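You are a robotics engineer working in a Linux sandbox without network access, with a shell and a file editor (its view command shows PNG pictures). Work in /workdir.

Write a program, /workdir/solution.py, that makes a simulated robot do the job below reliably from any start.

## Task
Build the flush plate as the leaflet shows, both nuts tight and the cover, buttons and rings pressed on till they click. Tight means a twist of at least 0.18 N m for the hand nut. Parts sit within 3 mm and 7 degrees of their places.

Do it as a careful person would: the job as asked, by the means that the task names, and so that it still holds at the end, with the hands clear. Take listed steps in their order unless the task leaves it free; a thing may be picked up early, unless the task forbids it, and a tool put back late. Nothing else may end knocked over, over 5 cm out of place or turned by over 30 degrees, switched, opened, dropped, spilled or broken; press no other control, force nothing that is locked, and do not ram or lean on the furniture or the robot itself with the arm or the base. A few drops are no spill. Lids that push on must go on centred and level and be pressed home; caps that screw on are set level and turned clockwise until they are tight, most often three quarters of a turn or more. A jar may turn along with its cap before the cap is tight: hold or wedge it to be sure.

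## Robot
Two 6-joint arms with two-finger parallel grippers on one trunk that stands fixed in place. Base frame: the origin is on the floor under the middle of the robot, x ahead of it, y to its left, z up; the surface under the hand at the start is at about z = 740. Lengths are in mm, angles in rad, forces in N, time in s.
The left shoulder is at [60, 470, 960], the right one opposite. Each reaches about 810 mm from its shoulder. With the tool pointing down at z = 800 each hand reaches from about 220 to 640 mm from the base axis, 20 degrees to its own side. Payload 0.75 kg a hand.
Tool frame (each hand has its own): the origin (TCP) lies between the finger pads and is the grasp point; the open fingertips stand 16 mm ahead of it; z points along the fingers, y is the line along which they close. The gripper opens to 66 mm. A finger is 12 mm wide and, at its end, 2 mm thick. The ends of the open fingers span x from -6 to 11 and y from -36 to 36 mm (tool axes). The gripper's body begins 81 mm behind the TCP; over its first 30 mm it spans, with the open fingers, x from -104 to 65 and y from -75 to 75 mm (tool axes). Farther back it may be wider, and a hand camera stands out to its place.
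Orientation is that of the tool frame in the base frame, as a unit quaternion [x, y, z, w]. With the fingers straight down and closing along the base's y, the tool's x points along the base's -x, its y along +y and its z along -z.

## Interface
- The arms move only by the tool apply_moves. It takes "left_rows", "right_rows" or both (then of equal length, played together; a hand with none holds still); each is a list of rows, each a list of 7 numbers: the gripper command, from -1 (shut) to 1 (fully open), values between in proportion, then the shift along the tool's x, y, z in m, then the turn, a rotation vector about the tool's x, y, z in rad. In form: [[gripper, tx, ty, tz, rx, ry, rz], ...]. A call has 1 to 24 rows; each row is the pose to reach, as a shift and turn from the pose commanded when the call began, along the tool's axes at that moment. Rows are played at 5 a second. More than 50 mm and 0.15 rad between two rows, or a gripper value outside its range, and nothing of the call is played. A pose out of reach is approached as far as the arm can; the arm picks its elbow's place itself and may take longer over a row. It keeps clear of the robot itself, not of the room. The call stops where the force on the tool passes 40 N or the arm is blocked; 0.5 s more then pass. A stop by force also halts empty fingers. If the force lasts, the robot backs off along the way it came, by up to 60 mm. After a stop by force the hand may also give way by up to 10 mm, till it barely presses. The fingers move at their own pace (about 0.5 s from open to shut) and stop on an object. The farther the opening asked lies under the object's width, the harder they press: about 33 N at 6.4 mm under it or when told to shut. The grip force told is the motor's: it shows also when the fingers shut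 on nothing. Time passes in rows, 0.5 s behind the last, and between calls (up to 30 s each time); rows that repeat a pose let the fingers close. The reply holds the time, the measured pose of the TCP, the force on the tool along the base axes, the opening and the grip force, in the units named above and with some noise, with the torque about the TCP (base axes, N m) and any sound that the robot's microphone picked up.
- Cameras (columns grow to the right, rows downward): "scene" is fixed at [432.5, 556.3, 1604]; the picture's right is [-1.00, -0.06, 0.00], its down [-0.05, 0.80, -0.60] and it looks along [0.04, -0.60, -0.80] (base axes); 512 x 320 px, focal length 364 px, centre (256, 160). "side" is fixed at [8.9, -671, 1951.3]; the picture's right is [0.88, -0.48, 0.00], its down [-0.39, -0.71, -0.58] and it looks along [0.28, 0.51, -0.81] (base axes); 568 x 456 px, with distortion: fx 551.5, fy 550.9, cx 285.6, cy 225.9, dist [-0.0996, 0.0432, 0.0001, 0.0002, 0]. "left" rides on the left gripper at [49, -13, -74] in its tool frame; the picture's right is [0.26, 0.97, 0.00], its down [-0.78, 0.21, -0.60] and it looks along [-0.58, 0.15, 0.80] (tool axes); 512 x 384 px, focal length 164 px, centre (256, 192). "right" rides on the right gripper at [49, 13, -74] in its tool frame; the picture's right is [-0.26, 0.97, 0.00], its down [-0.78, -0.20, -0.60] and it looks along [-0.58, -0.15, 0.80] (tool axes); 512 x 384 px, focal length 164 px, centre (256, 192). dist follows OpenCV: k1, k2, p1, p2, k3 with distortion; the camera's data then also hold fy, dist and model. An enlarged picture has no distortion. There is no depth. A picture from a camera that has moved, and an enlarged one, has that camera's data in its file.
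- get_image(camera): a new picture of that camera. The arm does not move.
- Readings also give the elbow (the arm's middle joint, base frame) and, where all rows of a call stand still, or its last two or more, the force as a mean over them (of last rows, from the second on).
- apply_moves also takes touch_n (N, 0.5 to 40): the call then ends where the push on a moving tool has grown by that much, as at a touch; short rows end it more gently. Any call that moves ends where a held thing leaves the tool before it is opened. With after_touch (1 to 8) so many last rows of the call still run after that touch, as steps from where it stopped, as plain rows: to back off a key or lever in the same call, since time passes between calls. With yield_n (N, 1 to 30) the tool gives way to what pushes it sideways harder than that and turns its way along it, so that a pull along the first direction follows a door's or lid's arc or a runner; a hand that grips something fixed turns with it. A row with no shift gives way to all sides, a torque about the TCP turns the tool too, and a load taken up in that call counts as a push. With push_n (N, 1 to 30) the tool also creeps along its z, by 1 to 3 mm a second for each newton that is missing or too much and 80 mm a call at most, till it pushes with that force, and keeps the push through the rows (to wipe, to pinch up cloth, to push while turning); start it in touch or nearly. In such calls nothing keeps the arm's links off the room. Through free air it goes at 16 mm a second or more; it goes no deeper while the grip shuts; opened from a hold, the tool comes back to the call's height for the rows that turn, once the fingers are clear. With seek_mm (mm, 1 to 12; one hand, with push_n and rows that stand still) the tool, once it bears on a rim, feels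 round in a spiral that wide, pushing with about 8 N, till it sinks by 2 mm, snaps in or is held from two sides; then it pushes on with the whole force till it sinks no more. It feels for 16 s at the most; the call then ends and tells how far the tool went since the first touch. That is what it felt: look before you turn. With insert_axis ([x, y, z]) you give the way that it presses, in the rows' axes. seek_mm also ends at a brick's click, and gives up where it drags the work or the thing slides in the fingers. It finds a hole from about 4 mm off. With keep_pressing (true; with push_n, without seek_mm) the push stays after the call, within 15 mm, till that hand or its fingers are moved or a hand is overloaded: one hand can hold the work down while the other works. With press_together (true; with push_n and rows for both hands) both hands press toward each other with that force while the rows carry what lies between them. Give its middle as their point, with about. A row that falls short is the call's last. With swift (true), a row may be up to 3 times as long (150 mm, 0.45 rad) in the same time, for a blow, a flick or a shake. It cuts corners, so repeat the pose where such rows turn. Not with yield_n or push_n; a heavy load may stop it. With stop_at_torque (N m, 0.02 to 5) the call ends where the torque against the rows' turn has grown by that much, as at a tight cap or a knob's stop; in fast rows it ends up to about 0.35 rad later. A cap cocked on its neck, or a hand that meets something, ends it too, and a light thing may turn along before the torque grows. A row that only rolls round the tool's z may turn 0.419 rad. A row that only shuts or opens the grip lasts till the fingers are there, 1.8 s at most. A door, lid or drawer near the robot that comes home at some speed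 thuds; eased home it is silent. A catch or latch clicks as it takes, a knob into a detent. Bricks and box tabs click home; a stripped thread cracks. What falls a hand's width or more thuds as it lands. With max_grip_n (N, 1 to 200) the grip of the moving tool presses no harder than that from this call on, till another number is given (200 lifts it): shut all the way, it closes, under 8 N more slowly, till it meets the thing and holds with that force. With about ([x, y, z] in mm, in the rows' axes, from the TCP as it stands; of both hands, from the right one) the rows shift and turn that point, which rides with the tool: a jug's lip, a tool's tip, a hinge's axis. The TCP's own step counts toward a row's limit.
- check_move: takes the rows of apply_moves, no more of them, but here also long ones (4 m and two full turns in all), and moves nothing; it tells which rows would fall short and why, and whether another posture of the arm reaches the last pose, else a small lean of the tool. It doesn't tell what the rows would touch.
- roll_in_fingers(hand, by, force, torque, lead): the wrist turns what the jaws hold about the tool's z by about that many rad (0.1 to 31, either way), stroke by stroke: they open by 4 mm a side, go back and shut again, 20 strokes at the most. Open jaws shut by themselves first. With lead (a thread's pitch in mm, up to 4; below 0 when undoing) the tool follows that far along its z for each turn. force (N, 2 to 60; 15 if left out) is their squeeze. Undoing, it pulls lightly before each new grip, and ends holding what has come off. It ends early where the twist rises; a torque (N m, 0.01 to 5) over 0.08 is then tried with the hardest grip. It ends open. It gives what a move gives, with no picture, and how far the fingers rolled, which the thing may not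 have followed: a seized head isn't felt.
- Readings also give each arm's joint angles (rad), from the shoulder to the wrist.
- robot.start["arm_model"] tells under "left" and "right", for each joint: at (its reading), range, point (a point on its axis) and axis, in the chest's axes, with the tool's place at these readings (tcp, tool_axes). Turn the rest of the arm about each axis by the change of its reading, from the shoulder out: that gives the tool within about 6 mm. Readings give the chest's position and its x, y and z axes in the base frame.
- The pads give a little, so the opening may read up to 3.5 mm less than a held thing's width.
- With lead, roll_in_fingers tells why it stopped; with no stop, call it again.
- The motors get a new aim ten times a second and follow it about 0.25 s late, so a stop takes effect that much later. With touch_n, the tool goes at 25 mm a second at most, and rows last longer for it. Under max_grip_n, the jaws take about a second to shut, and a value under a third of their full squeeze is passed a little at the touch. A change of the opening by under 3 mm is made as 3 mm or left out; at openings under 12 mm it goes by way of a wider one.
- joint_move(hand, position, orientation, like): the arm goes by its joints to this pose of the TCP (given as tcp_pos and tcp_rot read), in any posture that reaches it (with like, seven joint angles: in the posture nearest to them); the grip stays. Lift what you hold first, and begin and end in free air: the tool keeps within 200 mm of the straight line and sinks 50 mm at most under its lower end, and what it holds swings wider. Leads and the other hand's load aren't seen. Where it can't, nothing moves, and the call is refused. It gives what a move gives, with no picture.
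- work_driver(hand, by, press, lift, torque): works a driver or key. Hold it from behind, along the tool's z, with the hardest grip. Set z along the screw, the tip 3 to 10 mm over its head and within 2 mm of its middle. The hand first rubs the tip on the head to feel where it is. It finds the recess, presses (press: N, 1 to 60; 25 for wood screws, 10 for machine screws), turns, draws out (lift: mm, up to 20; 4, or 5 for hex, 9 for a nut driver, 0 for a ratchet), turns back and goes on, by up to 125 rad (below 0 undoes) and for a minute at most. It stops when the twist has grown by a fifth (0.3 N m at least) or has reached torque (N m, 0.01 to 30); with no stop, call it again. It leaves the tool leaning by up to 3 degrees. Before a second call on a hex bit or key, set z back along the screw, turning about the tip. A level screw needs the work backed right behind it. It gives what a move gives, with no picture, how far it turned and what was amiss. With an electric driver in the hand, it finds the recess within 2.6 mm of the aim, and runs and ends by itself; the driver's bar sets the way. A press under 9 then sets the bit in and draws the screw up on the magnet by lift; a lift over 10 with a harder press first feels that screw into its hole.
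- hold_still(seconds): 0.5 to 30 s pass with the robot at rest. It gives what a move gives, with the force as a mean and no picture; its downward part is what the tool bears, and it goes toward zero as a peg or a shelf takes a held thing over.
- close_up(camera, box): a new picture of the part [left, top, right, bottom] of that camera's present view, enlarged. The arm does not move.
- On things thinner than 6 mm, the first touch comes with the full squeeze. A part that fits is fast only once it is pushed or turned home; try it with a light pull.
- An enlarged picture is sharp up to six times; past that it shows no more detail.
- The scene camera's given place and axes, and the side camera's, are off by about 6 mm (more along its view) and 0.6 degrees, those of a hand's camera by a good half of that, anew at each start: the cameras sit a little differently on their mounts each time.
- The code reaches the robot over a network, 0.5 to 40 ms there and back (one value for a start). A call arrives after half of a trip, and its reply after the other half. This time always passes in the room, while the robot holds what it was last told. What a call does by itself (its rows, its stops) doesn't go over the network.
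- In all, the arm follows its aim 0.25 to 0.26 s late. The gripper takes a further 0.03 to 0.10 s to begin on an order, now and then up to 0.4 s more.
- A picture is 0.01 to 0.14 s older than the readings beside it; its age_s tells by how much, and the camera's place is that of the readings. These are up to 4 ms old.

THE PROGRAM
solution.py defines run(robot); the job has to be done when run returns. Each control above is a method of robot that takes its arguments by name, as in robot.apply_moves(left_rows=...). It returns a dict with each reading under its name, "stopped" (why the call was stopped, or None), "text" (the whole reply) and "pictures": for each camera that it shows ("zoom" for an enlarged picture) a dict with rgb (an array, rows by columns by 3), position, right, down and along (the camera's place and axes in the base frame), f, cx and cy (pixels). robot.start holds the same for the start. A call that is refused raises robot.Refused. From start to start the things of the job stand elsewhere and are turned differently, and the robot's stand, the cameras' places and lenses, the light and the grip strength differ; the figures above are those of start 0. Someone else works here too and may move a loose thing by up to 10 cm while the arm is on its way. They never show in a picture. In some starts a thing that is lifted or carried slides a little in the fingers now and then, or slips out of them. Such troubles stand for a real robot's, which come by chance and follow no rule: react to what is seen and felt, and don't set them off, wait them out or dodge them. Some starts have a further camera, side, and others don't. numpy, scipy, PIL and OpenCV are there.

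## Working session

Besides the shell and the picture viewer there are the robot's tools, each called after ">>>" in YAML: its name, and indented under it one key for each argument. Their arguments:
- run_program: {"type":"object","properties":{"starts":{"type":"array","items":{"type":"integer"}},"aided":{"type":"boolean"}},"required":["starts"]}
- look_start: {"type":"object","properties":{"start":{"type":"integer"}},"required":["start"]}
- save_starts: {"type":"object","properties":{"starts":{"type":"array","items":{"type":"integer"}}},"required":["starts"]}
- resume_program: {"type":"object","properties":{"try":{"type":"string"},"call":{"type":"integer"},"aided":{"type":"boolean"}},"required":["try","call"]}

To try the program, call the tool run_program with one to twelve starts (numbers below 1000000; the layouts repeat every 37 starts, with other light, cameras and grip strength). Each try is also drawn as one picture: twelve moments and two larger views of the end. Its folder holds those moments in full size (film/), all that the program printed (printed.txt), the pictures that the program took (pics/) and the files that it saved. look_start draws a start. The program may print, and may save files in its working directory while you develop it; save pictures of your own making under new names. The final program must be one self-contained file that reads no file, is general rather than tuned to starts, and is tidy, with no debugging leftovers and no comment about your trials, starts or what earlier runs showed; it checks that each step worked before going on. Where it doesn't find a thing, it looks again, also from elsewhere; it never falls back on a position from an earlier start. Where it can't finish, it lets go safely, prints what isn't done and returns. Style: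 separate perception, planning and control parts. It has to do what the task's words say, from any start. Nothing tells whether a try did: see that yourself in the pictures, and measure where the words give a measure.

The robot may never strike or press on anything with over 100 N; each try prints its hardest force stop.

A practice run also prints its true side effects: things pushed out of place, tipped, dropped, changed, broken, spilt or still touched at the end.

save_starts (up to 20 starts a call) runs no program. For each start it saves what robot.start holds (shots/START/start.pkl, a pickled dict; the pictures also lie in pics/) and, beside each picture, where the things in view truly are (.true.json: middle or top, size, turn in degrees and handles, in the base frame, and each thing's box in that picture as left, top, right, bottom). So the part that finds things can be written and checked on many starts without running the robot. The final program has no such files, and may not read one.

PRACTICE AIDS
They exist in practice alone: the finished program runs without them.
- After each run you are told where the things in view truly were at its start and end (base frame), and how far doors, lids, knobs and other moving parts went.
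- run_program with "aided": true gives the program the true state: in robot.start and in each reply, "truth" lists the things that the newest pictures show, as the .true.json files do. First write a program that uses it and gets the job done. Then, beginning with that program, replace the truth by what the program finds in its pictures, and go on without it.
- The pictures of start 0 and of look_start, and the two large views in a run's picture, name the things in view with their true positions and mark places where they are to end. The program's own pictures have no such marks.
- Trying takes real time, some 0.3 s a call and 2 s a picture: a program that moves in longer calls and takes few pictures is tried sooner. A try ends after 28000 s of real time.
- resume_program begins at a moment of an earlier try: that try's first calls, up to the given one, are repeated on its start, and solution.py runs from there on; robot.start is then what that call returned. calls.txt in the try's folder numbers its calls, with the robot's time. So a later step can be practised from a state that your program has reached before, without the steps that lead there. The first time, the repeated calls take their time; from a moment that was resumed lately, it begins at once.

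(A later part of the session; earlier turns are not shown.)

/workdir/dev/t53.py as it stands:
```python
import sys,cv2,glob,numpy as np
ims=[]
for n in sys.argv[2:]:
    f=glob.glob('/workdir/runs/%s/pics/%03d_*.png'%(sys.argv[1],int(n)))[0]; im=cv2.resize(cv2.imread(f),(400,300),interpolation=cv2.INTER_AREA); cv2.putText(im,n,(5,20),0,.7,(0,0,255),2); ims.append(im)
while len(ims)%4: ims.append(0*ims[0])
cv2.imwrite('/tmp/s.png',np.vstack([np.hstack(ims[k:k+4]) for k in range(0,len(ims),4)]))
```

View /tmp/s.png

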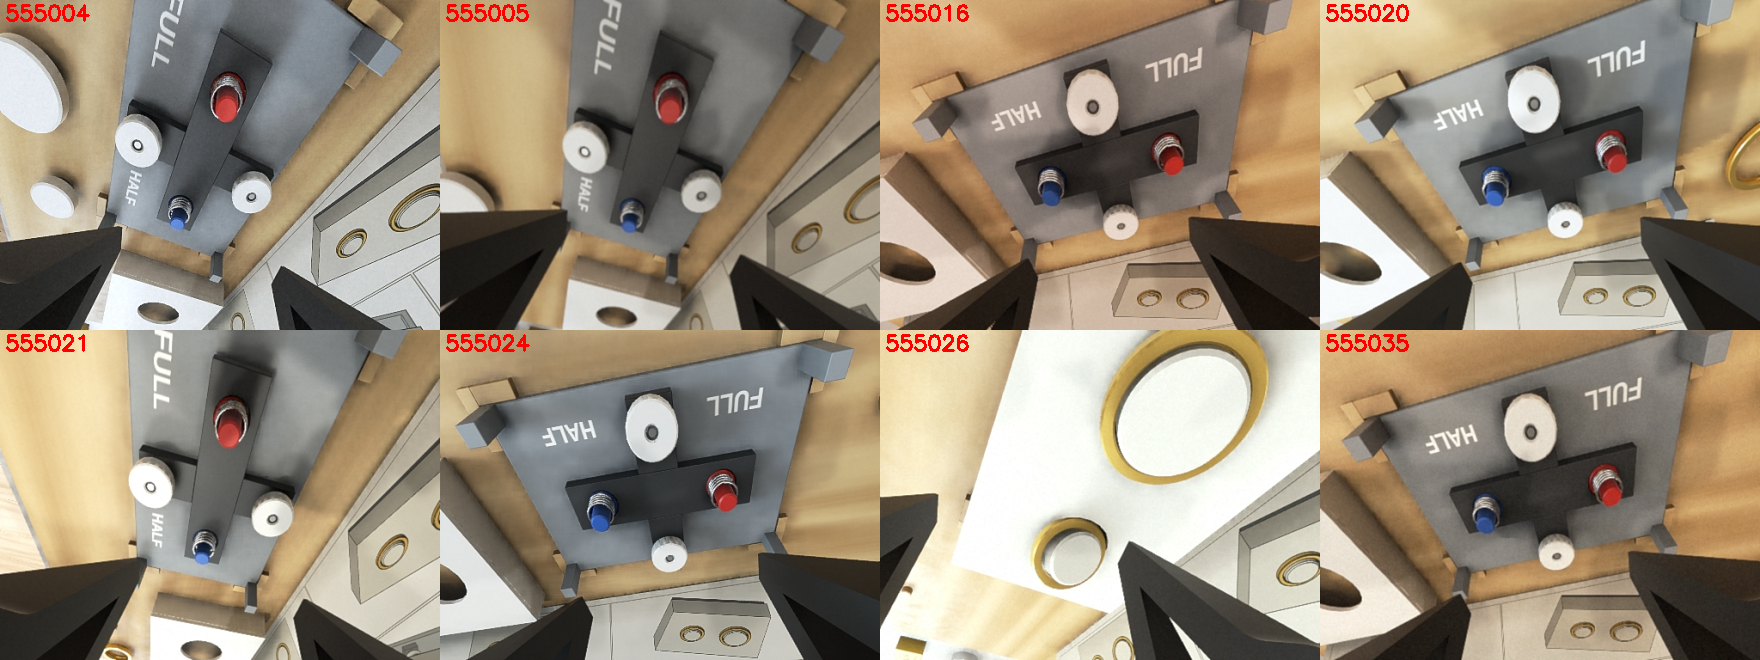

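>>> run_program:
  starts: [36989,205561,287756,444008,444011,444014,444017,444029]

```text
start 36989: the program ran to its end; ended at 1166 s after 822 calls; force stops 0; side effects: none; picture: runs/071_start36989/film.png
truly, at the start (base frame, mm): cross brace middle [707.0, 305.0, 764.0], turned -90.0 degrees; red push rod middle [462.0, 41.0, 766.0], turned -118.0 degrees; return spring middle [448.0, 105.0, 756.0], turned 100.0 degrees; blue push rod middle [519.0, 234.0, 766.0], turned 66.0 degrees; return spring middle [499.0, 378.0, 756.0], turned 17.0 degrees; hand nut middle [475.0, 253.0, 757.0], turned -145.0 degrees; large flush button middle [424.0, -59.0, 761.0], turned 139.0 degrees; hand nut middle [591.0, 372.0, 757.0], turned 126.0 degrees; small flush button middle [447.0, -170.0, 761.0], turned 134.0 degrees; cover plate middle [596.0, -169.0, 767.0], turned -90.0 degrees; large trim ring middle [600.0, 261.0, 754.0], turned -115.0 degrees; small trim ring middle [443.0, -244.0, 754.0], turned -66.0 degrees; back plate middle [572.0, 65.0, 769.0], turned -90.0 degrees; guest soap middle [485.0, -330.0, 751.0], turned -90.0 degrees; flush plate board middle [602.0, 55.0, 749.0], turned -90.0 degrees; flush plate leaflet middle [734.0, -5.0, 897.0], turned -90.0 degrees
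truly, at the end (base frame, mm): cross brace middle [571.0, 64.0, 762.0], turned -90.0 degrees; blue push rod middle [570.0, 23.0, 774.0], turned 35.0 degrees; return spring middle [571.0, 22.0, 774.0], turned -82.0 degrees; hand nut middle [529.0, 65.0, 775.0], turned 169.0 degrees; large flush button middle [571.0, 107.0, 793.0], turned 170.0 degrees; hand nut middle [613.0, 65.0, 775.0], turned 84.0 degrees; small flush button middle [570.0, 23.0, 793.0], turned 43.0 degrees; cover plate middle [571.0, 65.0, 777.0], turned -90.0 degrees; large trim ring middle [571.0, 107.0, 796.0], turned -131.0 degrees; small trim ring middle [571.0, 23.0, 796.0], turned -139.0 degrees; guest soap middle [485.0, -330.0, 751.0], turned -90.0 degrees; green guest tray left front ear middle [472.0, -458.0, 741.0], turned to -0.0 degrees (shut 90.0, open 0.0); green guest tray left inner wall middle [548.0, -412.0, 741.0], turned to -0.0 degrees (shut 90.0, open 0.0); green guest tray left wall top middle [548.0, -435.0, 741.0], turned to -0.0 degrees (shut 90.0, open 0.0); green guest tray front wall middle [471.0, -585.0, 741.0], turned to -0.0 degrees (shut 90.0, open 0.0); green guest tray left outer wall middle [548.0, -458.0, 741.0], turned to 0.0 degrees (shut 90.0, open 0.0)
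truly, parts that move: green guest tray left inner wall turns from 90 (shut) to 0 (open) degrees: -0 at the start, -0 to -0 on the way, -0 at the end; green guest tray left front ear turns from 90 (shut) to 0 (open) degrees: -0 at the start, -0 to -0 on the way, -0 at the end; green guest tray left wall top turns from 90 (shut) to 0 (open) degrees: -0 at the start, -0 to -0 on the way, -0 at the end; green guest tray front wall turns from 90 (shut) to 0 (open) degrees: -0 at the start, -0 to -0 on the way, -0 at the end; green guest tray left outer wall turns from 90 (shut) to 0 (open) degrees: 0 at the start, 0 to 0 on the way, 0 at the end
Trying again: the small trim ring has turned in the fingers.
The flush plate is built.

start 205561: the program ran to its end; ended at 1485 s after 1015 calls; force stops 0; side effects: none; picture: runs/071_start205561/film.png
truly, at the start (base frame, mm): cross brace middle [707.0, 305.0, 764.0], turned -90.0 degrees; red push rod middle [462.0, 41.0, 766.0], turned -118.0 degrees; return spring middle [448.0, 105.0, 756.0], turned 100.0 degrees; blue push rod middle [519.0, 234.0, 766.0], turned 66.0 degrees; return spring middle [499.0, 378.0, 756.0], turned 17.0 degrees; hand nut middle [475.0, 253.0, 757.0], turned -145.0 degrees; large flush button middle [424.0, -59.0, 761.0], turned 139.0 degrees; hand nut middle [591.0, 372.0, 757.0], turned 126.0 degrees; small flush button middle [447.0, -170.0, 761.0], turned 134.0 degrees; cover plate middle [596.0, -169.0, 767.0], turned -90.0 degrees; large trim ring middle [600.0, 261.0, 754.0], turned -115.0 degrees; small trim ring middle [443.0, -244.0, 754.0], turned -66.0 degrees; guest soap middle [485.0, -330.0, 751.0], turned -90.0 degrees; back plate middle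 [572.0, 65.0, 769.0], turned -90.0 degrees; lip balm tin middle [568.0, -330.0, 750.0], turned -90.0 degrees; flush plate board middle [602.0, 55.0, 749.0], turned -90.0 degrees
truly, at the end (base frame, mm): cross brace middle [572.0, 65.0, 762.0], turned -90.0 degrees; red push rod middle [571.0, 108.0, 774.0], turned -115.0 degrees; return spring middle [571.0, 107.0, 774.0], turned 120.0 degrees; blue push rod middle [571.0, 23.0, 774.0], turned 40.0 degrees; return spring middle [570.0, 23.0, 774.0], turned -9.0 degrees; hand nut middle [529.0, 65.0, 775.0], turned 167.0 degrees; large flush button middle [571.0, 108.0, 793.0], turned 170.0 degrees; hand nut middle [613.0, 65.0, 775.0], turned 83.0 degrees; small flush button middle [571.0, 23.0, 793.0], turned 50.0 degrees; cover plate middle [571.0, 65.0, 777.0], turned -90.0 degrees; large trim ring middle [571.0, 107.0, 796.0], turned -130.0 degrees; small trim ring middle [571.0, 23.0, 796.0], turned -137.0 degrees; guest soap middle [485.0, -330.0, 751.0], turned -90.0 degrees; green guest tray left front ear middle [472.0, -458.0, 741.0], turned to -0.0 degrees (shut 90.0, open 0.0); green guest tray left inner wall middle [548.0, -412.0, 741.0], turned to -0.0 degrees (shut 90.0, open 0.0); green guest tray left wall top middle [548.0, -435.0, 741.0], turned to -0.0 degrees (shut 90.0, open 0.0)
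truly, parts that move: green guest tray left inner wall turns from 90 (shut) to 0 (open) degrees: -0 at the start, -0 to -0 on the way, -0 at the end; green guest tray left front ear turns from 90 (shut) to 0 (open) degrees: -0 at the start, -0 to -0 on the way, -0 at the end; green guest tray left wall top turns from 90 (shut) to 0 (open) degrees: -0 at the start, -0 to -0 on the way, -0 at the end; green guest tray front wall turns from 90 (shut) to 0 (open) degrees: -0 at the start, -0 to -0 on the way, -0 at the end; green guest tray left outer wall turns from 90 (shut) to 0 (open) degrees: 0 at the start, 0 to 0 on the way, 0 at the end
Trying again: the spring on the blue rod does not go in.
Trying again: the place for the cover plate is out of reach as it is held.
The flush plate is built.

start 287756: the program ran to its end; ended at 1224 s after 930 calls; force stops 2, the hardest at 42 N; side effects: none; picture: runs/071_start287756/film.png
truly, at the start (base frame, mm): cross brace middle [707.0, 205.0, 764.0], turned -90.0 degrees; red push rod middle [431.0, 13.0, 766.0], turned 33.0 degrees; return spring middle [481.0, 182.0, 756.0], turned 104.0 degrees; blue push rod middle [463.0, 278.0, 766.0], turned -68.0 degrees; return spring middle [422.0, 195.0, 756.0], turned -107.0 degrees; hand nut middle [430.0, 133.0, 757.0], turned 51.0 degrees; large flush button middle [454.0, -138.0, 761.0], turned 3.0 degrees; hand nut middle [624.0, 257.0, 757.0], turned 177.0 degrees; small flush button middle [472.0, -258.0, 761.0], turned -90.0 degrees; cover plate middle [596.0, -269.0, 767.0], turned -90.0 degrees; large trim ring middle [617.0, 130.0, 754.0], turned -90.0 degrees; small trim ring middle [472.0, -331.0, 754.0], turned -90.0 degrees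; back plate middle [572.0, -35.0, 769.0], turned -90.0 degrees; flush plate board middle [602.0, -45.0, 749.0], turned -90.0 degrees; flush plate leaflet middle [733.0, -105.0, 897.0], turned -90.0 degrees
truly, at the end (base frame, mm): cross brace middle [571.0, -35.0, 762.0], turned -90.0 degrees; red push rod middle [571.0, 7.0, 774.0], turned 47.0 degrees; return spring middle [571.0, 7.0, 774.0], turned 44.0 degrees; blue push rod middle [571.0, -77.0, 774.0], turned -98.0 degrees; return spring middle [570.0, -77.0, 774.0], turned -136.0 degrees; hand nut middle [613.0, -35.0, 775.0], turned -11.0 degrees; large flush button middle [571.0, 7.0, 793.0], turned 33.0 degrees; hand nut middle [529.0, -35.0, 775.0], turned 110.0 degrees; small flush button middle [571.0, -77.0, 793.0], turned -105.0 degrees; cover plate middle [571.0, -35.0, 777.0], turned -90.0 degrees; large trim ring middle [571.0, 7.0, 796.0], turned -93.0 degrees; small trim ring middle [571.0, -77.0, 796.0], turned -90.0 degrees; guest soap middle [485.0, -430.0, 751.0], turned -90.0 degrees; green guest tray left front ear middle [472.0, -558.0, 741.0], turned to -0.0 degrees (shut 90.0, open 0.0); lip balm tin middle [568.0, -430.0, 750.0], turned -90.0 degrees; green guest tray left inner wall middle [548.0, -512.0, 741.0], turned to -0.0 degrees (shut 90.0, open 0.0)
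truly, parts that move: green guest tray left inner wall turns from 90 (shut) to 0 (open) degrees: -0 at the start, -0 to -0 on the way, -0 at the end; green guest tray left front ear turns from 90 (shut) to 0 (open) degrees: -0 at the start, -0 to -0 on the way, -0 at the end
Trying again: the large trim ring did not click home.
Trying again: the large trim ring did not click home.
Trying again: the large trim ring did not click home.
The flush plate is built.

start 444008: the program ran to its end; ended at 1173 s after 873 calls; force stops 0; side effects: none; picture: runs/071_start444008/film.png
truly, at the start (base frame, mm): cross brace middle [557.0, 355.0, 764.0], turned -90.0 degrees; red push rod middle [491.0, 230.0, 766.0], turned 32.0 degrees; return spring middle [330.0, 312.0, 756.0], turned -109.0 degrees; blue push rod middle [482.0, 392.0, 766.0], turned 169.0 degrees; return spring middle [287.0, 249.0, 756.0], turned -124.0 degrees; hand nut middle [317.0, 134.0, 757.0], turned -17.0 degrees; large flush button middle [308.0, 2.0, 761.0], turned -78.0 degrees; hand nut middle [275.0, 443.0, 752.0], turned 137.0 degrees; small flush button middle [291.0, -120.0, 761.0], turned -126.0 degrees; cover plate middle [446.0, -119.0, 767.0], turned -90.0 degrees; large trim ring middle [452.0, 324.0, 754.0], turned 155.0 degrees; small trim ring middle [302.0, -206.0, 754.0], turned -142.0 degrees; flush plate leaflet middle [584.0, 45.0, 897.0], turned -90.0 degrees; back plate middle [422.0, 115.0, 769.0], turned -90.0 degrees; flush plate board middle [452.0, 105.0, 749.0], turned -90.0 degrees; guest soap middle [335.0, -280.0, 751.0], turned -90.0 degrees
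truly, at the end (base frame, mm): cross brace middle [418.0, 118.0, 762.0], turned -90.0 degrees; red push rod middle [418.0, 160.0, 774.0], turned 46.0 degrees; return spring middle [418.0, 76.0, 774.0], turned 178.0 degrees; blue push rod middle [418.0, 75.0, 774.0], turned 141.0 degrees; return spring middle [418.0, 160.0, 774.0], turned -121.0 degrees; hand nut middle [460.0, 117.0, 775.0], turned -94.0 degrees; large flush button middle [418.0, 160.0, 793.0], turned -63.0 degrees; hand nut middle [376.0, 117.0, 775.0], turned -50.0 degrees; small flush button middle [418.0, 75.0, 793.0], turned -96.0 degrees; cover plate middle [418.0, 117.0, 777.0], turned -90.0 degrees; large trim ring middle [418.0, 159.0, 796.0], turned 125.0 degrees; small trim ring middle [419.0, 75.0, 796.0], turned 172.0 degrees; green guest tray left front ear middle [322.0, -408.0, 741.0], turned to -0.0 degrees (shut 90.0, open 0.0); guest soap middle [335.0, -280.0, 751.0], turned -90.0 degrees; green guest tray left wall top middle [398.0, -385.0, 741.0], turned to -0.0 degrees (shut 90.0, open 0.0); green guest tray left inner wall middle [398.0, -362.0, 741.0], turned to -0.0 degrees (shut 90.0, open 0.0)
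truly, parts that move: green guest tray left inner wall turns from 90 (shut) to 0 (open) degrees: -0 at the start, -0 to -0 on the way, -0 at the end; green guest tray left back ear turns from 90 (shut) to 0 (open) degrees: 0 at the start, 0 to 0 on the way, 0 at the end; green guest tray left front ear turns from 90 (shut) to 0 (open) degrees: -0 at the start, -0 to -0 on the way, -0 at the end; green guest tray left outer wall turns from 90 (shut) to 0 (open) degrees: 0 at the start, 0 to 0 on the way, 0 at the end; green guest tray left wall top turns from 90 (shut) to 0 (open) degrees: -0 at the start, -0 to -0 on the way, -0 at the end
Trying again: the spring on the red rod is not where it was expected.
The flush plate is built.

start 444011: the program ran to its end; ended at 807 s after 558 calls; force stops 0; side effects: none; picture: runs/071_start444011/film.png
truly, at the start (base frame, mm): cross brace middle [557.0, 305.0, 764.0], turned -90.0 degrees; red push rod middle [465.0, 279.0, 766.0], turned 2.0 degrees; return spring middle [480.0, 377.0, 756.0], turned -104.0 degrees; blue push rod middle [407.0, 316.0, 766.0], turned -49.0 degrees; return spring middle [330.0, 90.0, 756.0], turned -14.0 degrees; hand nut middle [440.0, 359.0, 757.0], turned 14.0 degrees; large flush button middle [315.0, -7.0, 761.0], turned 167.0 degrees; hand nut middle [343.0, 358.0, 757.0], turned -45.0 degrees; small flush button middle [289.0, -90.0, 761.0], turned -101.0 degrees; cover plate middle [446.0, -169.0, 767.0], turned -90.0 degrees; large trim ring middle [467.0, 230.0, 754.0], turned -90.0 degrees; small trim ring middle [291.0, -226.0, 754.0], turned 83.0 degrees; back plate middle [422.0, 65.0, 769.0], turned -90.0 degrees; flush plate leaflet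 middle [584.0, -5.0, 897.0], turned -90.0 degrees; flush plate board middle [452.0, 55.0, 749.0], turned -90.0 degrees; guest soap middle [335.0, -330.0, 751.0], turned -90.0 degrees
truly, at the end (base frame, mm): cross brace middle [421.0, 66.0, 762.0], turned -90.0 degrees; red push rod middle [421.0, 108.0, 774.0], turned -29.0 degrees; return spring middle [420.0, 25.0, 774.0], turned -149.0 degrees; blue push rod middle [421.0, 25.0, 774.0], turned -78.0 degrees; return spring middle [420.0, 109.0, 774.0], turned -1.0 degrees; hand nut middle [463.0, 66.0, 775.0], turned -65.0 degrees; large flush button middle [314.0, -6.0, 761.0], turned 167.0 degrees; hand nut middle [379.0, 66.0, 775.0], turned -143.0 degrees; small flush button middle [288.0, -89.0, 761.0], turned -101.0 degrees; cover plate middle [421.0, 66.0, 778.0], turned -90.0 degrees; large trim ring middle [466.0, 231.0, 754.0], turned -90.0 degrees; small trim ring middle [291.0, -225.0, 754.0], turned 83.0 degrees; guest soap middle [335.0, -330.0, 751.0], turned -90.0 degrees; green guest tray left front ear middle [322.0, -458.0, 741.0], turned to -0.0 degrees (shut 90.0, open 0.0); green guest tray left inner wall middle [398.0, -412.0, 741.0], turned to -0.0 degrees (shut 90.0, open 0.0); lip balm tin middle [418.0, -330.0, 750.0], turned -90.0 degrees
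truly, parts that move: green guest tray left inner wall turns from 90 (shut) to 0 (open) degrees: -0 at the start, -0 to -0 on the way, -0 at the end; green guest tray left front ear turns from 90 (shut) to 0 (open) degrees: -0 at the start, -0 to -0 on the way, -0 at the end; green guest tray left wall top turns from 90 (shut) to 0 (open) degrees: -0 at the start, -0 to -0 on the way, -0 at the end
Trying again: the left arm cannot reach its goal.
Trying again: the left arm cannot reach its goal.
Trying again: the left arm cannot reach its goal.
Trying again: the left arm cannot reach its goal.
Trying again: the left arm cannot reach its goal.
Trying again: the left arm cannot reach its goal.
Trying again: the left arm cannot reach its goal.
Trying again: the left arm cannot reach its goal.
Trying again: the left arm cannot reach its goal.
Trying again: the left arm cannot reach its goal.
Not done: the cover plate could not be fitted. Still to fit: cover plate, large flush button, small flush button, large trim ring, small trim ring.

start 444014: the program ran to its end; ended at 1344 s after 1015 calls; force stops 0; side effects: none; picture: runs/071_start444014/film.png
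truly, at the start (base frame, mm): cross brace middle [707.0, 255.0, 764.0], turned -90.0 degrees; red push rod middle [579.0, 153.0, 766.0], turned 31.0 degrees; return spring middle [511.0, 324.0, 756.0], turned -113.0 degrees; blue push rod middle [570.0, 332.0, 766.0], turned 108.0 degrees; return spring middle [418.0, 236.0, 756.0], turned -98.0 degrees; hand nut middle [483.0, 217.0, 757.0], turned 3.0 degrees; large flush button middle [455.0, -71.0, 761.0], turned 33.0 degrees; hand nut middle [470.0, 17.0, 757.0], turned 132.0 degrees; small flush button middle [458.0, -181.0, 761.0], turned 75.0 degrees; cover plate middle [596.0, -219.0, 767.0], turned -90.0 degrees; large trim ring middle [598.0, 248.0, 754.0], turned -169.0 degrees; small trim ring middle [443.0, -302.0, 754.0], turned -59.0 degrees; back plate middle [572.0, 15.0, 769.0], turned -90.0 degrees
truly, at the end (base frame, mm): cross brace middle [568.0, 17.0, 762.0], turned -90.0 degrees; red push rod middle [567.0, 60.0, 774.0], turned 17.0 degrees; return spring middle [567.0, 61.0, 774.0], turned -157.0 degrees; blue push rod middle [567.0, -25.0, 774.0], turned -9.0 degrees; return spring middle [567.0, -25.0, 774.0], turned 97.0 degrees; hand nut middle [525.0, 18.0, 775.0], turned -32.0 degrees; large flush button middle [567.0, 60.0, 793.0], turned 50.0 degrees; hand nut middle [609.0, 18.0, 775.0], turned 87.0 degrees; small flush button middle [567.0, -25.0, 793.0], turned 105.0 degrees; cover plate middle [567.0, 18.0, 777.0], turned -90.0 degrees; large trim ring middle [567.0, 60.0, 796.0], turned 159.0 degrees; small trim ring middle [568.0, -24.0, 796.0], turned 47.0 degrees; guest soap middle [485.0, -380.0, 751.0], turned -90.0 degrees; green guest tray left front ear middle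 [472.0, -508.0, 741.0], turned to -0.0 degrees (shut 90.0, open 0.0); lip balm tin middle [568.0, -380.0, 750.0], turned -90.0 degrees; green guest tray left inner wall middle [548.0, -462.0, 741.0], turned to -0.0 degrees (shut 90.0, open 0.0)
truly, parts that move: green guest tray left inner wall turns from 90 (shut) to 0 (open) degrees: -0 at the start, -0 to -0 on the way, -0 at the end; green guest tray left front ear turns from 90 (shut) to 0 (open) degrees: -0 at the start, -0 to -0 on the way, -0 at the end
Trying again: the spring on the blue rod does not go in.
The flush plate is built.

start 444017: the program ran to its end; ended at 1080 s after 819 calls; force stops 0; side effects: none; picture: runs/071_start444017/film.png
truly, at the start (base frame, mm): cross brace middle [607.0, 205.0, 764.0], turned -90.0 degrees; red push rod middle [535.0, 77.0, 766.0], turned -92.0 degrees; return spring middle [328.0, -92.0, 756.0], turned 178.0 degrees; blue push rod middle [410.0, 279.0, 766.0], turned -17.0 degrees; return spring middle [466.0, 275.0, 756.0], turned 115.0 degrees; hand nut middle [332.0, 246.0, 757.0], turned 106.0 degrees; large flush button middle [332.0, -145.0, 761.0], turned -95.0 degrees; hand nut middle [484.0, 215.0, 757.0], turned 39.0 degrees; small flush button middle [372.0, -258.0, 761.0], turned -90.0 degrees; cover plate middle [496.0, -269.0, 767.0], turned -90.0 degrees; large trim ring middle [344.0, 10.0, 754.0], turned -61.0 degrees; small trim ring middle [332.0, -327.0, 754.0], turned 167.0 degrees; back plate middle [472.0, -35.0, 769.0], turned -90.0 degrees; flush plate board middle [502.0, -45.0, 749.0], turned -90.0 degrees; flush plate leaflet middle [633.0, -105.0, 897.0], turned -90.0 degrees; guest soap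 middle [385.0, -430.0, 751.0], turned -90.0 degrees
truly, at the end (base frame, mm): cross brace middle [468.0, -36.0, 762.0], turned -90.0 degrees; red push rod middle [469.0, 6.0, 774.0], turned -76.0 degrees; return spring middle [469.0, -78.0, 774.0], turned 161.0 degrees; blue push rod middle [469.0, -78.0, 774.0], turned 36.0 degrees; return spring middle [469.0, 6.0, 774.0], turned 86.0 degrees; hand nut middle [427.0, -36.0, 775.0], turned 88.0 degrees; large flush button middle [469.0, 6.0, 793.0], turned -90.0 degrees; hand nut middle [511.0, -36.0, 775.0], turned 16.0 degrees; small flush button middle [469.0, -78.0, 793.0], turned -74.0 degrees; cover plate middle [469.0, -36.0, 777.0], turned -90.0 degrees; large trim ring middle [469.0, 6.0, 796.0], turned -45.0 degrees; small trim ring middle [469.0, -78.0, 796.0], turned -179.0 degrees; guest soap middle [385.0, -430.0, 751.0], turned -90.0 degrees; lip balm tin middle [468.0, -430.0, 750.0], turned -90.0 degrees; green guest tray left front ear middle [372.0, -558.0, 741.0], turned to -0.0 degrees (shut 90.0, open 0.0); green guest tray left inner wall middle [448.0, -512.0, 741.0], turned to -0.0 degrees (shut 90.0, open 0.0)
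truly, parts that move: green guest tray left inner wall turns from 90 (shut) to 0 (open) degrees: -0 at the start, -0 to -0 on the way, -0 at the end; green guest tray left front ear turns from 90 (shut) to 0 (open) degrees: -0 at the start, -0 to -0 on the way, -0 at the end; green guest tray left outer wall turns from 90 (shut) to 0 (open) degrees: 0 at the start, 0 to 0 on the way, 0 at the end; green guest tray left wall top turns from 90 (shut) to 0 (open) degrees: -0 at the start, -0 to -0 on the way, -0 at the end
The flush plate is built.

start 444029: the program ran to its end; ended at 1180 s after 856 calls; force stops 0; side effects: none; picture: runs/071_start444029/film.png
truly, at the start (base frame, mm): cross brace middle [607.0, 305.0, 764.0], turned -90.0 degrees; red push rod middle [337.0, 313.0, 766.0], turned 76.0 degrees; return spring middle [317.0, 380.0, 756.0], turned -64.0 degrees; blue push rod middle [336.0, 68.0, 766.0], turned 55.0 degrees; return spring middle [398.0, 217.0, 756.0], turned 92.0 degrees; hand nut middle [315.0, 199.0, 757.0], turned -110.0 degrees; large flush button middle [363.0, -38.0, 761.0], turned -112.0 degrees; hand nut middle [393.0, 315.0, 757.0], turned 171.0 degrees; small flush button middle [339.0, -158.0, 761.0], turned 6.0 degrees; cover plate middle [496.0, -169.0, 767.0], turned -90.0 degrees; large trim ring middle [492.0, 260.0, 754.0], turned 5.0 degrees; small trim ring middle [372.0, -231.0, 754.0], turned -90.0 degrees; back plate middle [472.0, 65.0, 769.0], turned -90.0 degrees; flush plate board middle [502.0, 55.0, 749.0], turned -90.0 degrees; flush plate leaflet middle [634.0, -5.0, 897.0], turned -90.0 degrees; guest soap middle [385.0, -330.0, 751.0], turned -90.0 degrees
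truly, at the end (base frame, mm): cross brace middle [472.0, 65.0, 762.0], turned -90.0 degrees; red push rod middle [472.0, 107.0, 774.0], turned 58.0 degrees; return spring middle [472.0, 22.0, 774.0], turned -167.0 degrees; blue push rod middle [472.0, 22.0, 774.0], turned 70.0 degrees; return spring middle [471.0, 107.0, 774.0], turned 75.0 degrees; hand nut middle [514.0, 64.0, 775.0], turned -143.0 degrees; large flush button middle [472.0, 107.0, 793.0], turned -113.0 degrees; hand nut middle [430.0, 64.0, 775.0], turned 126.0 degrees; small flush button middle [472.0, 22.0, 793.0], turned 21.0 degrees; cover plate middle [472.0, 64.0, 777.0], turned -90.0 degrees; large trim ring middle [472.0, 106.0, 796.0], turned -12.0 degrees; small trim ring middle [472.0, 22.0, 796.0], turned -104.0 degrees; guest soap middle [385.0, -330.0, 751.0], turned -90.0 degrees; green guest tray left front ear middle [372.0, -458.0, 741.0], turned to -0.0 degrees (shut 90.0, open 0.0); green guest tray left inner wall middle [448.0, -412.0, 741.0], turned to -0.0 degrees (shut 90.0, open 0.0); green guest tray left wall top middle [448.0, -435.0, 741.0], turned to -0.0 degrees (shut 90.0, open 0.0)
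truly, parts that move: green guest tray left inner wall turns from 90 (shut) to 0 (open) degrees: -0 at the start, -0 to -0 on the way, -0 at the end; green guest tray left front ear turns from 90 (shut) to 0 (open) degrees: -0 at the start, -0 to -0 on the way, -0 at the end; green guest tray left wall top turns from 90 (shut) to 0 (open) degrees: -0 at the start, -0 to -0 on the way, -0 at the end; green guest tray left outer wall turns from 90 (shut) to 0 (open) degrees: 0 at the start, 0 to 0 on the way, 0 at the end
The flush plate is built.
```

```bash
cd /workdir; tail -100 runs/071_start444011/calls.txt | awk '{printf "%s:%s:%s ",$1,$2,substr($4,1,5)}'; echo; ls runs/071_start444011/pics | grep png | sort -n | tail -40 | tr '\n' ' '; sed -n 1,140p src/e_plan.py
```

```text
459:674.4:close 460:677.5:apply 461:677.5:get_i 462:677.5:close 463:680.7:apply 464:680.7:get_i 465:680.7:close 466:683.8:apply 467:683.8:get_i 468:683.8:close 469:689.3:apply 470:693.2:apply 471:693.2:get_i 472:693.2:close 473:694.5:apply 474:695.5:apply 475:696.4:apply 476:697.3:apply 477:698.2:apply 478:699.5:apply 479:700.9:apply 480:700.9:get_i 481:700.9:close 482:705.2:apply 483:705.2:close 484:708.6:apply 485:708.6:get_i 486:708.6:close 487:710.4:apply 488:711.3:apply 489:711.3:close 490:711.4:get_i 491:711.4:close 492:712.6:apply 493:713.5:apply 494:714.5:apply 495:715.5:apply 496:716.4:apply 497:717.3:apply 498:718.3:apply 499:719.2:apply 500:720.1:apply 501:721.1:apply 502:722.0:apply 503:722.9:apply 504:723.8:apply 505:728.5:apply 506:729.4:apply 507:729.5:close 508:729.5:get_i 509:729.5:close 510:731.3:apply 511:733.0:apply 512:733.0:get_i 513:733.0:close 514:739.6:apply 515:740.5:apply 516:745.9:apply 517:746.8:apply 518:746.8:get_i 519:746.8:close 520:749.5:apply 521:750.5:apply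 522:752.3:apply 523:752.3:get_i 524:752.3:close 525:756.2:apply 526:758.1:apply 527:758.1:get_i 528:758.1:close 529:761.8:apply 530:763.7:apply 531:763.7:get_i 532:763.7:close 533:767.6:apply 534:769.5:apply 535:769.5:get_i 536:769.5:close 537:773.4:apply 538:775.3:apply 539:775.3:get_i 540:775.3:close 541:779.0:apply 542:780.9:apply 543:780.9:get_i 544:780.9:close 545:784.7:apply 546:786.6:apply 547:786.6:get_i 548:786.6:close 549:790.5:apply 550:792.4:apply 551:792.4:get_i 552:792.4:close 553:796.4:apply 554:798.3:apply 555:798.3:get_i 556:798.4:close 557:802.1:apply 558:807.1:apply 
505_zoom.png 507_left.png 508_zoom.png 510_left.png 511_zoom.png 514_right.png 515_zoom.png 523_right.png 524_zoom.png 526_zoom.png 529_left.png 530_zoom.png 533_zoom.png 534_left.png 535_zoom.png 551_zoom.png 552_left.png 553_zoom.png 556_right.png 557_zoom.png 563_left.png 564_zoom.png 568_left.png 569_zoom.png 572_left.png 573_zoom.png 576_left.png 577_zoom.png 580_left.png 581_zoom.png 584_left.png 585_zoom.png 588_left.png 589_zoom.png 593_left.png 594_zoom.png 597_left.png 598_zoom.png 601_left.png 602_zoom.png 

# ======================================================================================
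# Planning
# ======================================================================================

LONGEST_STRETCH = 596.0
NEAREST_WRIST = 200.0  # along the base's x, to stay clear of the trunk
TRAVEL_HEIGHT = 80.0  # of the fingertips and of what they hold
STROKE_STEP = 0.135  # turn round a nut in one row
TRAVEL_STEP = np.array([0.06, 0.06, 0.1, 0.12, 0.12, 0.13])  # of each joint in one row


def pinching(spot, heading, tilt):
    """The tool's pose with the pads over a spot, and the fingertips' lowest edge at its height."""
    rotation = pointing(heading, tilt)
    return frame(spot + Z * (6 * np.cos(tilt) + 5 * abs(np.sin(tilt))) - rotation @ PINCH, rotation)


class Grip:
    """A way to hold a part: the tool's pose in the part's frame, and the width between the pads."""

    def __init__(self, tool, tilt, width, cost, spare=14):
        self.tool, self.width, self.cost = tool, width, cost + 2.5 * tilt ** 2
        self.opening = min(width + spare, 66)


def grips(kind, pose):
    """The ways to take a part that has this pose."""
    found = [Grip(pinching((x, y, kind.tips), heading, tilt), tilt, width, cost)
             for x, y, heading, width, cost in kind.pinches for tilt in np.radians(np.arange(-10, 51, 5))]
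    if kind is COVER:  # a finger that leans far fits into a hole only farther on and farther from its rim
        found += [Grip(pinching(put(level(x, y, kind.tips, heading), 4 * X), heading, tilt), tilt, width, cost, 22)
                  for x, y, heading, width, cost in kind.pinches for tilt in np.radians((35, 40, 45))]
    elif kind.round and tilt_of(pose) > 0.05:
        waist, along = put(pose, Z * kind.waist), np.arctan2(pose[1, 2], pose[0, 2])
        found += [Grip(inv(pose) @ pinching(waist - Z * depth, heading, tilt), tilt, 2 * kind.radius, 8 / depth)
                  for depth in (7, 4.5, 2) for heading in (along, along + np.pi)
                  for tilt in np.radians(np.arange(-40, 56, 5))]
    return found


def squeezed(kind, hold, tool_in_part):
    """A part's pose in the tool's frame once the pads have centred it, and squared it if it is round."""
    spot = put(hold @ tool_in_part, PINCH)
    askew = turn_of((hold @ tool_in_part)[:3, :3]) * (1, 0, 1) * kind.round
    return nudged(hold, -np.r_[Y * spot[1], askew], spot)


def room_for_tool(poses, gap, bodies):
    """The least room that the hand has at these poses, after an allowance that grows up the hand."""
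    local = tool_points(gap)
    allowance = 0.07 * norm(local - PINCH, axis=1).clip(10, 150) - 0.7
    points = np.vstack([put(pose, local) for pose in poses])
    return (clearance(points, bodies).reshape(len(poses), -1) - allowance).min()


def points_down(tool):
    return tool[2, 2] < -0.45


def stretch_strain(stretch):
    return np.where((stretch > 200) & (stretch < LONGEST_STRETCH), (np.maximum(stretch - 545, 0) / 42) ** 2, np.inf)


def strain(calibration, tool, force=0.0):
    """How hard it is for an arm to work at a pose, pressing down; infinite where it cannot."""
    link, in_base = calibration.link, inv(calibration.base) @ tool
    cost = float(stretch_strain(link.stretch(in_base))) if points_down(tool) else np.inf
    if np.isinf(cost) or put(in_base, -Z * link.hand)[0] < NEAREST_WRIST:
        return np.inf
    q = calibration.true_joints(tool) - calibration.values[4:10]
    q[1] += 0.0025 * force
    if (q < link.low + 0.06).any() or (q > link.high - 0.03).any() or abs(q[3]) > 1.5 or q[4] < 0.25:
        return np.inf
    return cost + 0.15 * q[3] ** 2 + 0.12 * q[5] ** 2


def best_tool(calibration, tools, gap, bodies, limit=np.inf, force=0.0):
    """The cost and the best of some tool poses, each of which is to be reached from above."""
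    best = limit, None
    for cost, k in sorted((strain(calibration, tool, force), k) for k, tool in enumerate(tools)):
        if cost >= best[0]:
            break
        room = room_for_tool([raised(tools[k], height) for height in (0, 12, 30)], gap, bodies)
        cost += 2 * max(0, 1 - room / 2) ** 2
        if room > 0 and cost < best[0]:
            best = cost, tools[k]
    return best if best[1] is not None else (np.inf, None)


def spun(kind, pose, tool_in_part):
    """The tool poses for all the turns of a part that come to the same."""
    return [pose @ level(0, 0, 0, spin) @ tool_in_part for spin in kind.spins]


class Move:
    """One arm takes a part from `source` with a grip, at the tool pose `take`, and sets it down at `place`."""

    def __init__(self, arm, grip, source, take, place, cost):
        self.arm, self.grip, self.source, self.take, self.place, self.cost = arm, grip, source, take, place, cost


def plan_move(arms, kind, source, targets, bodies):
    """The best move of a part from one pose to any of some others, or None."""
    options = []
    for arm in arms:
        for grip in grips(kind, source):
            ends = [[tool for pose in poses for tool in spun(kind, pose, grip.tool)] for poses in ([source], targets)]
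            least = grip.cost + sum(min(strain(arm.calibration, tool) for tool in tools) for tools in ends)
            options.append((least, len(options), arm, grip, ends))
    best = None
    for least, _, arm, grip, (takes, sets) in sorted(options):
        if least >= (best.cost if best else np.inf):
            break
        take_cost, take = best_tool(arm.calibration, takes, grip.opening, bodies + [Body(kind.shape, source)])
        if take is not None:
            set_cost, tool = best_tool(arm.calibration, sets, grip.width + 8, bodies)
            if grip.cost + take_cost + set_cost < (best.cost if best else np.inf):
                best = Move(arm, grip, source, take, tool @ inv(grip.tool), grip.cost + take_cost + set_cost)
    return best


def plan_direct(arms, kind, source, target, bodies):
    return plan_move(arms, kind, source, [target], bodies)


def free_places(kind, bodies):
    """Poses in which a part can stand on the board or on the back plate, and a cost for each."""
    cells, spots = grid(BOARD[0] - 100, BOARD[1] + 100, 2), grid(BOARD[0] + 36, BOARD[1] - 36, 8).reshape(-1, 2)
    heights, around = relief(cells, bodies), grid([-kind.radius] * 2, [kind.radius] * 2, 3).reshape(-1, 2)
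    solids = [around[kind.shape.distance(np.c_[around, np.full(len(around), z)]) <= 0] for z in (1, kind.height - 4)]
    places, costs = [], []
    for floor in (0, PLATE_TOP):
        rooms = [2 * distance_transform_edt(heights < floor + z) - 1 for z in (1, 30 if kind is COVER else 1)]
        for yaw in np.arange(0, 2 * np.pi / len(kind.spins) - 0.01, np.pi / 12):
            under = [tuple(np.round((spots.T[:, :, None] + (turn(Z * yaw)[:2, :2] @ solid.T)[:, None]
                                     - cells[0, 0, :, None, None]) / 2).astype(int)) for solid in solids]
            room = np.minimum(*[room[covered].min(1) for room, covered in zip(rooms, under)])
            free = (room > 2.5) & ((heights[under[0]] > floor - 1).mean(1) > 0.75)
```

View /workdir/runs/071_start444011/film.png

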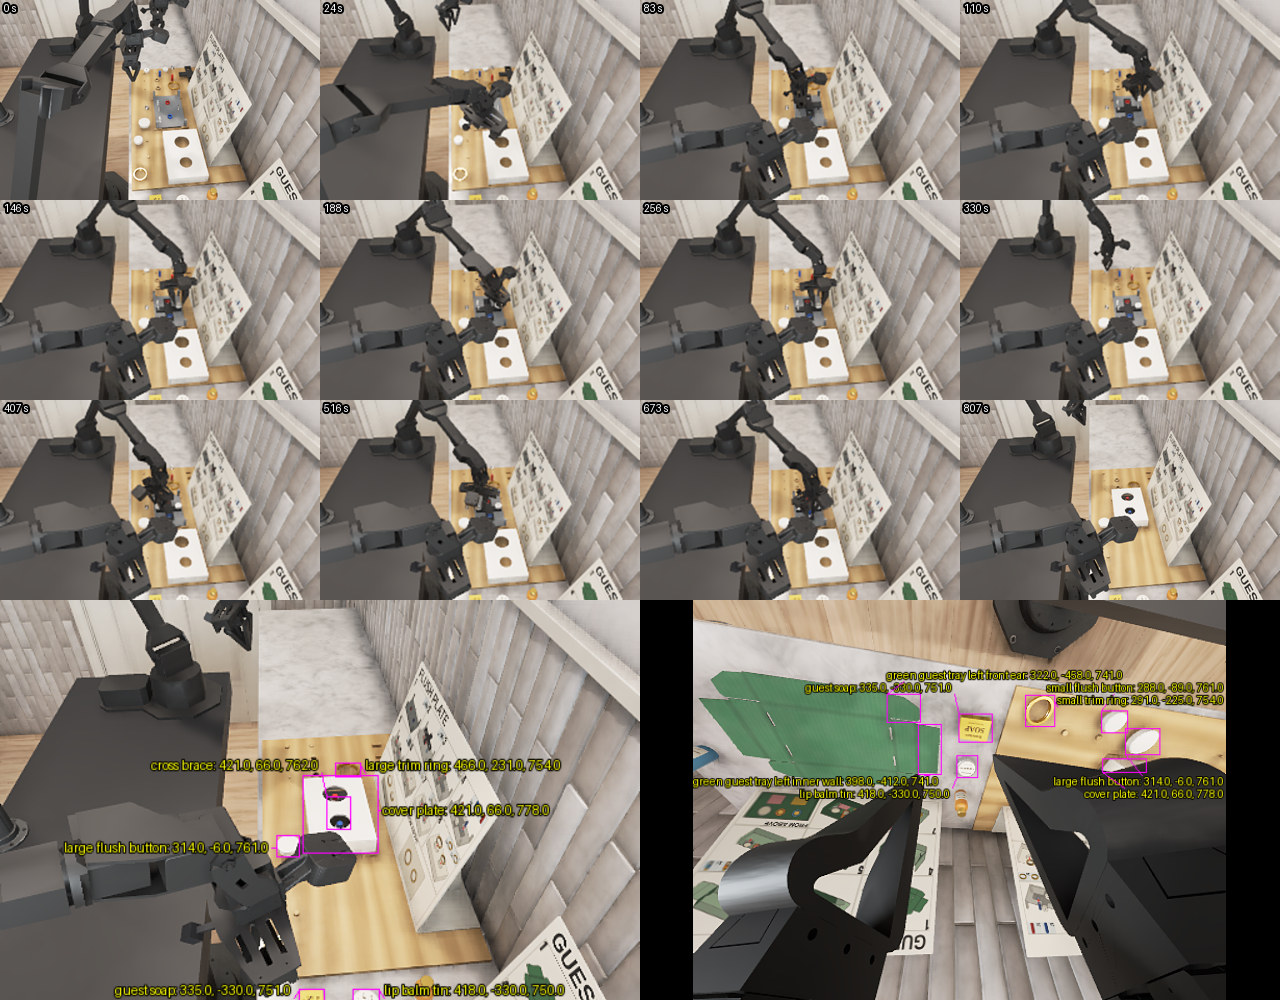

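```bash
cd /workdir/dev && python t53.py 071_start444011 552 557 563 564 568 569 572 576 && for n in 563 568 572 576 580; do cat ../runs/071_start444011/pics/${n}_left.json; echo; done; sed -n 200,300p ../src/e_plan.py; grep -n "class Calibration" -A85 ../src/d_see.py
```

```text
{"position": [384.5, 102.2, 916.8], "right": [0.3562, 0.9344, 0.0036], "down": [0.6502, -0.2507, 0.7173], "along": [0.6711, -0.2531, -0.6968], "f": 164.3, "cx": 256.0, "cy": 192.0, "age_s": 0.04}
{"position": [377.6, 107.6, 916.9], "right": [0.3118, 0.9464, 0.0852], "down": [0.6319, -0.2735, 0.7252], "along": [0.7096, -0.1723, -0.6833], "f": 164.3, "cx": 256.0, "cy": 192.0, "age_s": 0.021}
{"position": [363.2, 119.2, 912.2], "right": [0.3172, 0.945, 0.0791], "down": [0.638, -0.2744, 0.7195], "along": [0.7017, -0.1777, -0.6901], "f": 164.3, "cx": 256.0, "cy": 192.0, "age_s": 0.035}
{"position": [364.4, 118.9, 910.9], "right": [0.3163, 0.945, 0.0839], "down": [0.6353, -0.2766, 0.7211], "along": [0.7046, -0.1748, -0.6877], "f": 164.3, "cx": 256.0, "cy": 192.0, "age_s": 0.019}
{"position": [364.6, 118.4, 912.4], "right": [0.3131, 0.9462, 0.0806], "down": [0.6334, -0.2713, 0.7247], "along": [0.7076, -0.1759, -0.6843], "f": 164.3, "cx": 256.0, "cy": 192.0, "age_s": 0.024}
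        tools = np.array(spun(kind, places, raised(kind.grounded(0, np.radians(lean), hinge), height) @ inv(arm.hold)))
        costs = stretch_strain(arm.link.stretch(inv(arm.calibration.base) @ tools)).min(0)
        for k in np.argsort(costs + crowding + norm(places[:, :3, 3] - arm.pose[:3, 3], axis=1) / 200)[:120:3]:
            tool = best_tool(arm.calibration, tools[:, k], arm.gap + 8, bodies)[1]
            if tool is not None:
                return raised(tool @ arm.hold, -height)
    return places[crowding.argmin()]


def within_reach(calibration, pose, stretch=585):
    """The pose, drawn toward the shoulder as far as the arm would be stretched more than that."""
    wrist = pose[:3, 3] - pose[:3, 2] * calibration.link.hand - put(calibration.base, calibration.link.shoulder)
    return shifted(pose, -unit(wrist) * max(0, norm(wrist) - stretch))


def route(calibration, start, goal, points, bodies):
    """Joint postures that take the hand up, across and down. `points` ride with the tool."""
    def room(postures):
        return [clearance(put(calibration.tool(q), points), bodies).min() for q in postures]

    ends = [within_reach(calibration, raised(pose, max(0, TRAVEL_HEIGHT - put(pose, points)[:, 2].min())), 592)
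            for pose in (start, goal)]
    best = None
    for back in (0, 30, 60, 100, 150):
        aside = [within_reach(calibration, shifted(end, (-back, 0, back / 3))) for end in ends] if back else []
        stops = [calibration.joints(pose, 1) for pose in (start, ends[0], *aside, ends[1], goal)]
        legs = [np.linspace(a, b, int(np.abs((b - a) / TRAVEL_STEP).max()) + 2)[1:] for a, b in zip(stops, stops[1:])]
        lack = min(25, *room([stops[1], stops[-2]])) - min(room(np.vstack(legs[1:-1])))
        if best is None or lack < best[0]:
            best = lack, np.vstack(legs)
        if lack < 3:
            break
    return best[1]


def plan_strokes(arm, nut, bodies):
    """The cost and the tool poses of the best clockwise stroke round a nut at this pose."""
    shoulder = put(arm.calibration.base, arm.link.shoulder)
    headings = np.arctan2(*(nut[:3, 3] - shoulder)[1::-1]) - np.arange(-12, 13) * STROKE_STEP
    best = np.inf, None
    for tilt in np.radians(np.arange(0, 51, 5)):
        tools = [pinching(put(nut, Z * NUT.tips), heading, tilt) for heading in headings]
        strains = np.array([strain(arm.calibration, tool) for tool in tools])
        for k in np.flatnonzero(np.isfinite(strains)):
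            if room_for_tool([tools[k]], 2 * NUT.radius + 14, bodies) < 0.5:
                strains[k] = np.inf
        for first in range(len(tools)):
            for last in range(first + 5, len(tools) + 1):
                cost = 40 / (last - first - 1) + 4 * tilt ** 2 + strains[first:last].max()
                if cost < best[0]:
                    best = cost, tools[first:last]
    return best


def view_pose(arm, target, bodies, distance=250, lean=0.8, aside=0.0):
    """A pose of the tool, leaning away from the shoulder, that has a point in the upper half of
    the camera's picture, which the fingers leave free."""
    target, calibration = np.array(target, float), arm.calibration
    heading = np.arctan2(*(target - put(calibration.base, arm.link.shoulder))[1::-1])
    rotation = pointing(heading + aside, lean)
    camera = rotation @ calibration.camera_in_tool[:3]
    pose = frame(target - camera[:, :3] @ unit((0, -0.5, 1)) * distance - camera[:, 3], rotation)
    while room_for_tool([within_reach(calibration, pose)], arm.OPEN, bodies) < 25:
        pose = shifted(pose, (-10, 0, 3))
    return within_reach(calibration, pose)


def parking_pose(arm):
    side = np.sign(arm.link.shoulder[1])
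    return arm.calibration.base @ frame(arm.link.shoulder + (220, -90 * side, 40), pointing(-0.4 * side, 0.1))


def plan_press(arms, spot, gap, bodies):
    """The arm and the tool's pose with which the fingertips best press down on a spot."""
    best = np.inf, None, None
    for arm in arms:
        for tilt in np.radians(np.arange(5, 51, 5)):
            rotations = [pointing(heading, tilt) for heading in np.arange(24) * np.pi / 12]
            tools = [frame(spot + 3 * Z - rotation @ TIP, rotation) for rotation in rotations]
            cost, tool = best_tool(arm.calibration, tools, gap, bodies, force=30)
            if cost + 4 * tilt ** 2 < best[0]:
                best = cost + 4 * tilt ** 2, arm, raised(tool, -3)
    return best[1:]
238:class Calibration:
239-    """Where one hand truly is in the work frame, learnt from where its camera is found to be.
240-
241-    The unknowns are the work frame's place and turn (4), an offset of each joint (6) and the
242-    error of the camera's mount (6). What they leave over varies smoothly with the posture, and
243-    drifts from sight to sight, since the plate and the board lie loose."""
244-
245-    LEFT_OVER, JITTER, REACH = spread(0.8, 0.005), spread(0.1, 0.0007), 0.4
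246-    DRIFT, JUMP = spread((0.25, 0.25, 0.12), (0.0003, 0.0003, 0.0008)), spread((8, 8, 2), (0.008, 0.008, 0.02))
247-
248-    def __init__(self, link, place, mount, mount_cov):
249-        self.link, self.mount = link, mount
250-        self.guess = np.r_[place[:3, 3], yaw_of(place), np.zeros(12)]
251-        self.prior = np.diag(np.r_[14, 14, 2, 0.03, [0.03] * 6, np.zeros(6)] ** 2)
252-        self.prior[10:, 10:] = mount_cov
253-        self.values, self.sights, self.drifted = self.guess, [], 0
254-        self.postures, self.slopes = np.zeros((0, 6)), np.zeros((0, 16))
255-        self.pulls, self.inverse = np.zeros((0, 6)), np.zeros((0, 0))
256-
257-    @property
258-    def base(self):
259-        """The base frame in the work frame."""
260-        return inv(level(*self.values[:4]))
261-
262-    @property
263-    def camera_in_tool(self):
264-        return nudged(self.mount, self.values[10:])
265-
266-    def _nominal(self, q):
267-        """The camera's pose by the unknowns alone, and its slopes in them."""
268-        base, q = self.base, q + self.values[4:10]
269-        tool = self.link.forward(q)
270-        camera = tool @ self.camera_in_tool
271-        axes, tool_axes = np.kron(np.eye(2), base[:3, :3]), np.kron(np.eye(2), tool[:3, :3])
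272-        place = -np.c_[np.eye(6)[:, :3], np.r_[np.cross(Z, camera[:3, 3] - self.values[:3]), Z]]
273-        return base @ camera, axes @ np.hstack([place, self.link.jacobian(q, camera[:3, 3]), tool_axes])
274-
275-    def _likeness(self, q):
276-        return np.exp(-0.5 * ((self.postures - q) ** 2).sum(1) / self.REACH ** 2)
277-
278-    def camera(self, q):
279-        nominal = self.base @ self.link.forward(q + self.values[4:10]) @ self.camera_in_tool
280-        return nudged(nominal, self.LEFT_OVER @ (self._likeness(q) @ self.pulls))
281-
282-    def camera_cov(self, q):
283-        slopes = self._nominal(q)[1]
284-        shared = slopes @ self.prior @ self.slopes.T + np.kron(self._likeness(q), self.LEFT_OVER)
285-        return slopes @ self.prior @ slopes.T + self.LEFT_OVER + self.JITTER - shared @ self.inverse @ shared.T
286-
287-    def tool(self, q):
288-        return self.camera(q) @ inv(self.camera_in_tool)
289-
290-    def true_joints(self, tool):
291-        return self.link.inverse(inv(self.base) @ tool)
292-
293-    def joints(self, tool, rounds=2):
294-        """The joint readings at which the tool has this pose."""
295-        q = self.true_joints(tool) - self.values[4:10]
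296-        for _ in range(rounds):
297-            q = self.true_joints(tool @ inv(self.tool(q)) @ self.base @ self.link.forward(q + self.values[4:10]))
298-            q = q - self.values[4:10]
299-        return q
300-
301-    def learn(self, q, camera, information, jumped=False):
302-        """Takes in that the camera was found at this pose while the joints read q."""
303-        self.drifted = self.drifted + (self.JUMP if jumped else self.DRIFT)
304-        self.sights.append((q, camera, np.linalg.inv(information + np.linalg.inv(spread(50, 0.3))) + self.JITTER,
305-                            self.drifted))
306-        if len(self.sights) > 36:
307-            postures = np.array([sight[0] for sight in self.sights])
308-            del self.sights[np.argmin([norm(postures[k + 1:] - postures[k], axis=1).min() for k in range(32)])]
309-        self.postures = np.array([sight[0] for sight in self.sights])
310-        since = [self.drifted - sight[3] for sight in self.sights]
311-        noise = np.kron([self._likeness(posture) for posture in self.postures], self.LEFT_OVER)
312-        noise += np.block([[np.minimum(a, b) for a in since] for b in since])
313-        for k, sight in enumerate(self.sights):
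314-            noise[6 * k:6 * k + 6, 6 * k:6 * k + 6] += sight[2]
315-        for _ in range(3 if len(self.sights) < 8 else 1):
316-            poses, slopes = zip(*[self._nominal(posture) for posture in self.postures])
317-            self.slopes = np.vstack(slopes)
318-            misfit = np.concatenate([step_between(pose, sight[1]) for pose, sight in zip(poses, self.sights)])
319-            self.inverse = np.linalg.inv(self.slopes @ self.prior @ self.slopes.T + noise)
320-            pulls = self.inverse @ (misfit + self.slopes @ (self.values - self.guess))
321-            self.values, self.pulls = self.guess + self.prior @ self.slopes.T @ pulls, pulls.reshape(-1, 6)
```

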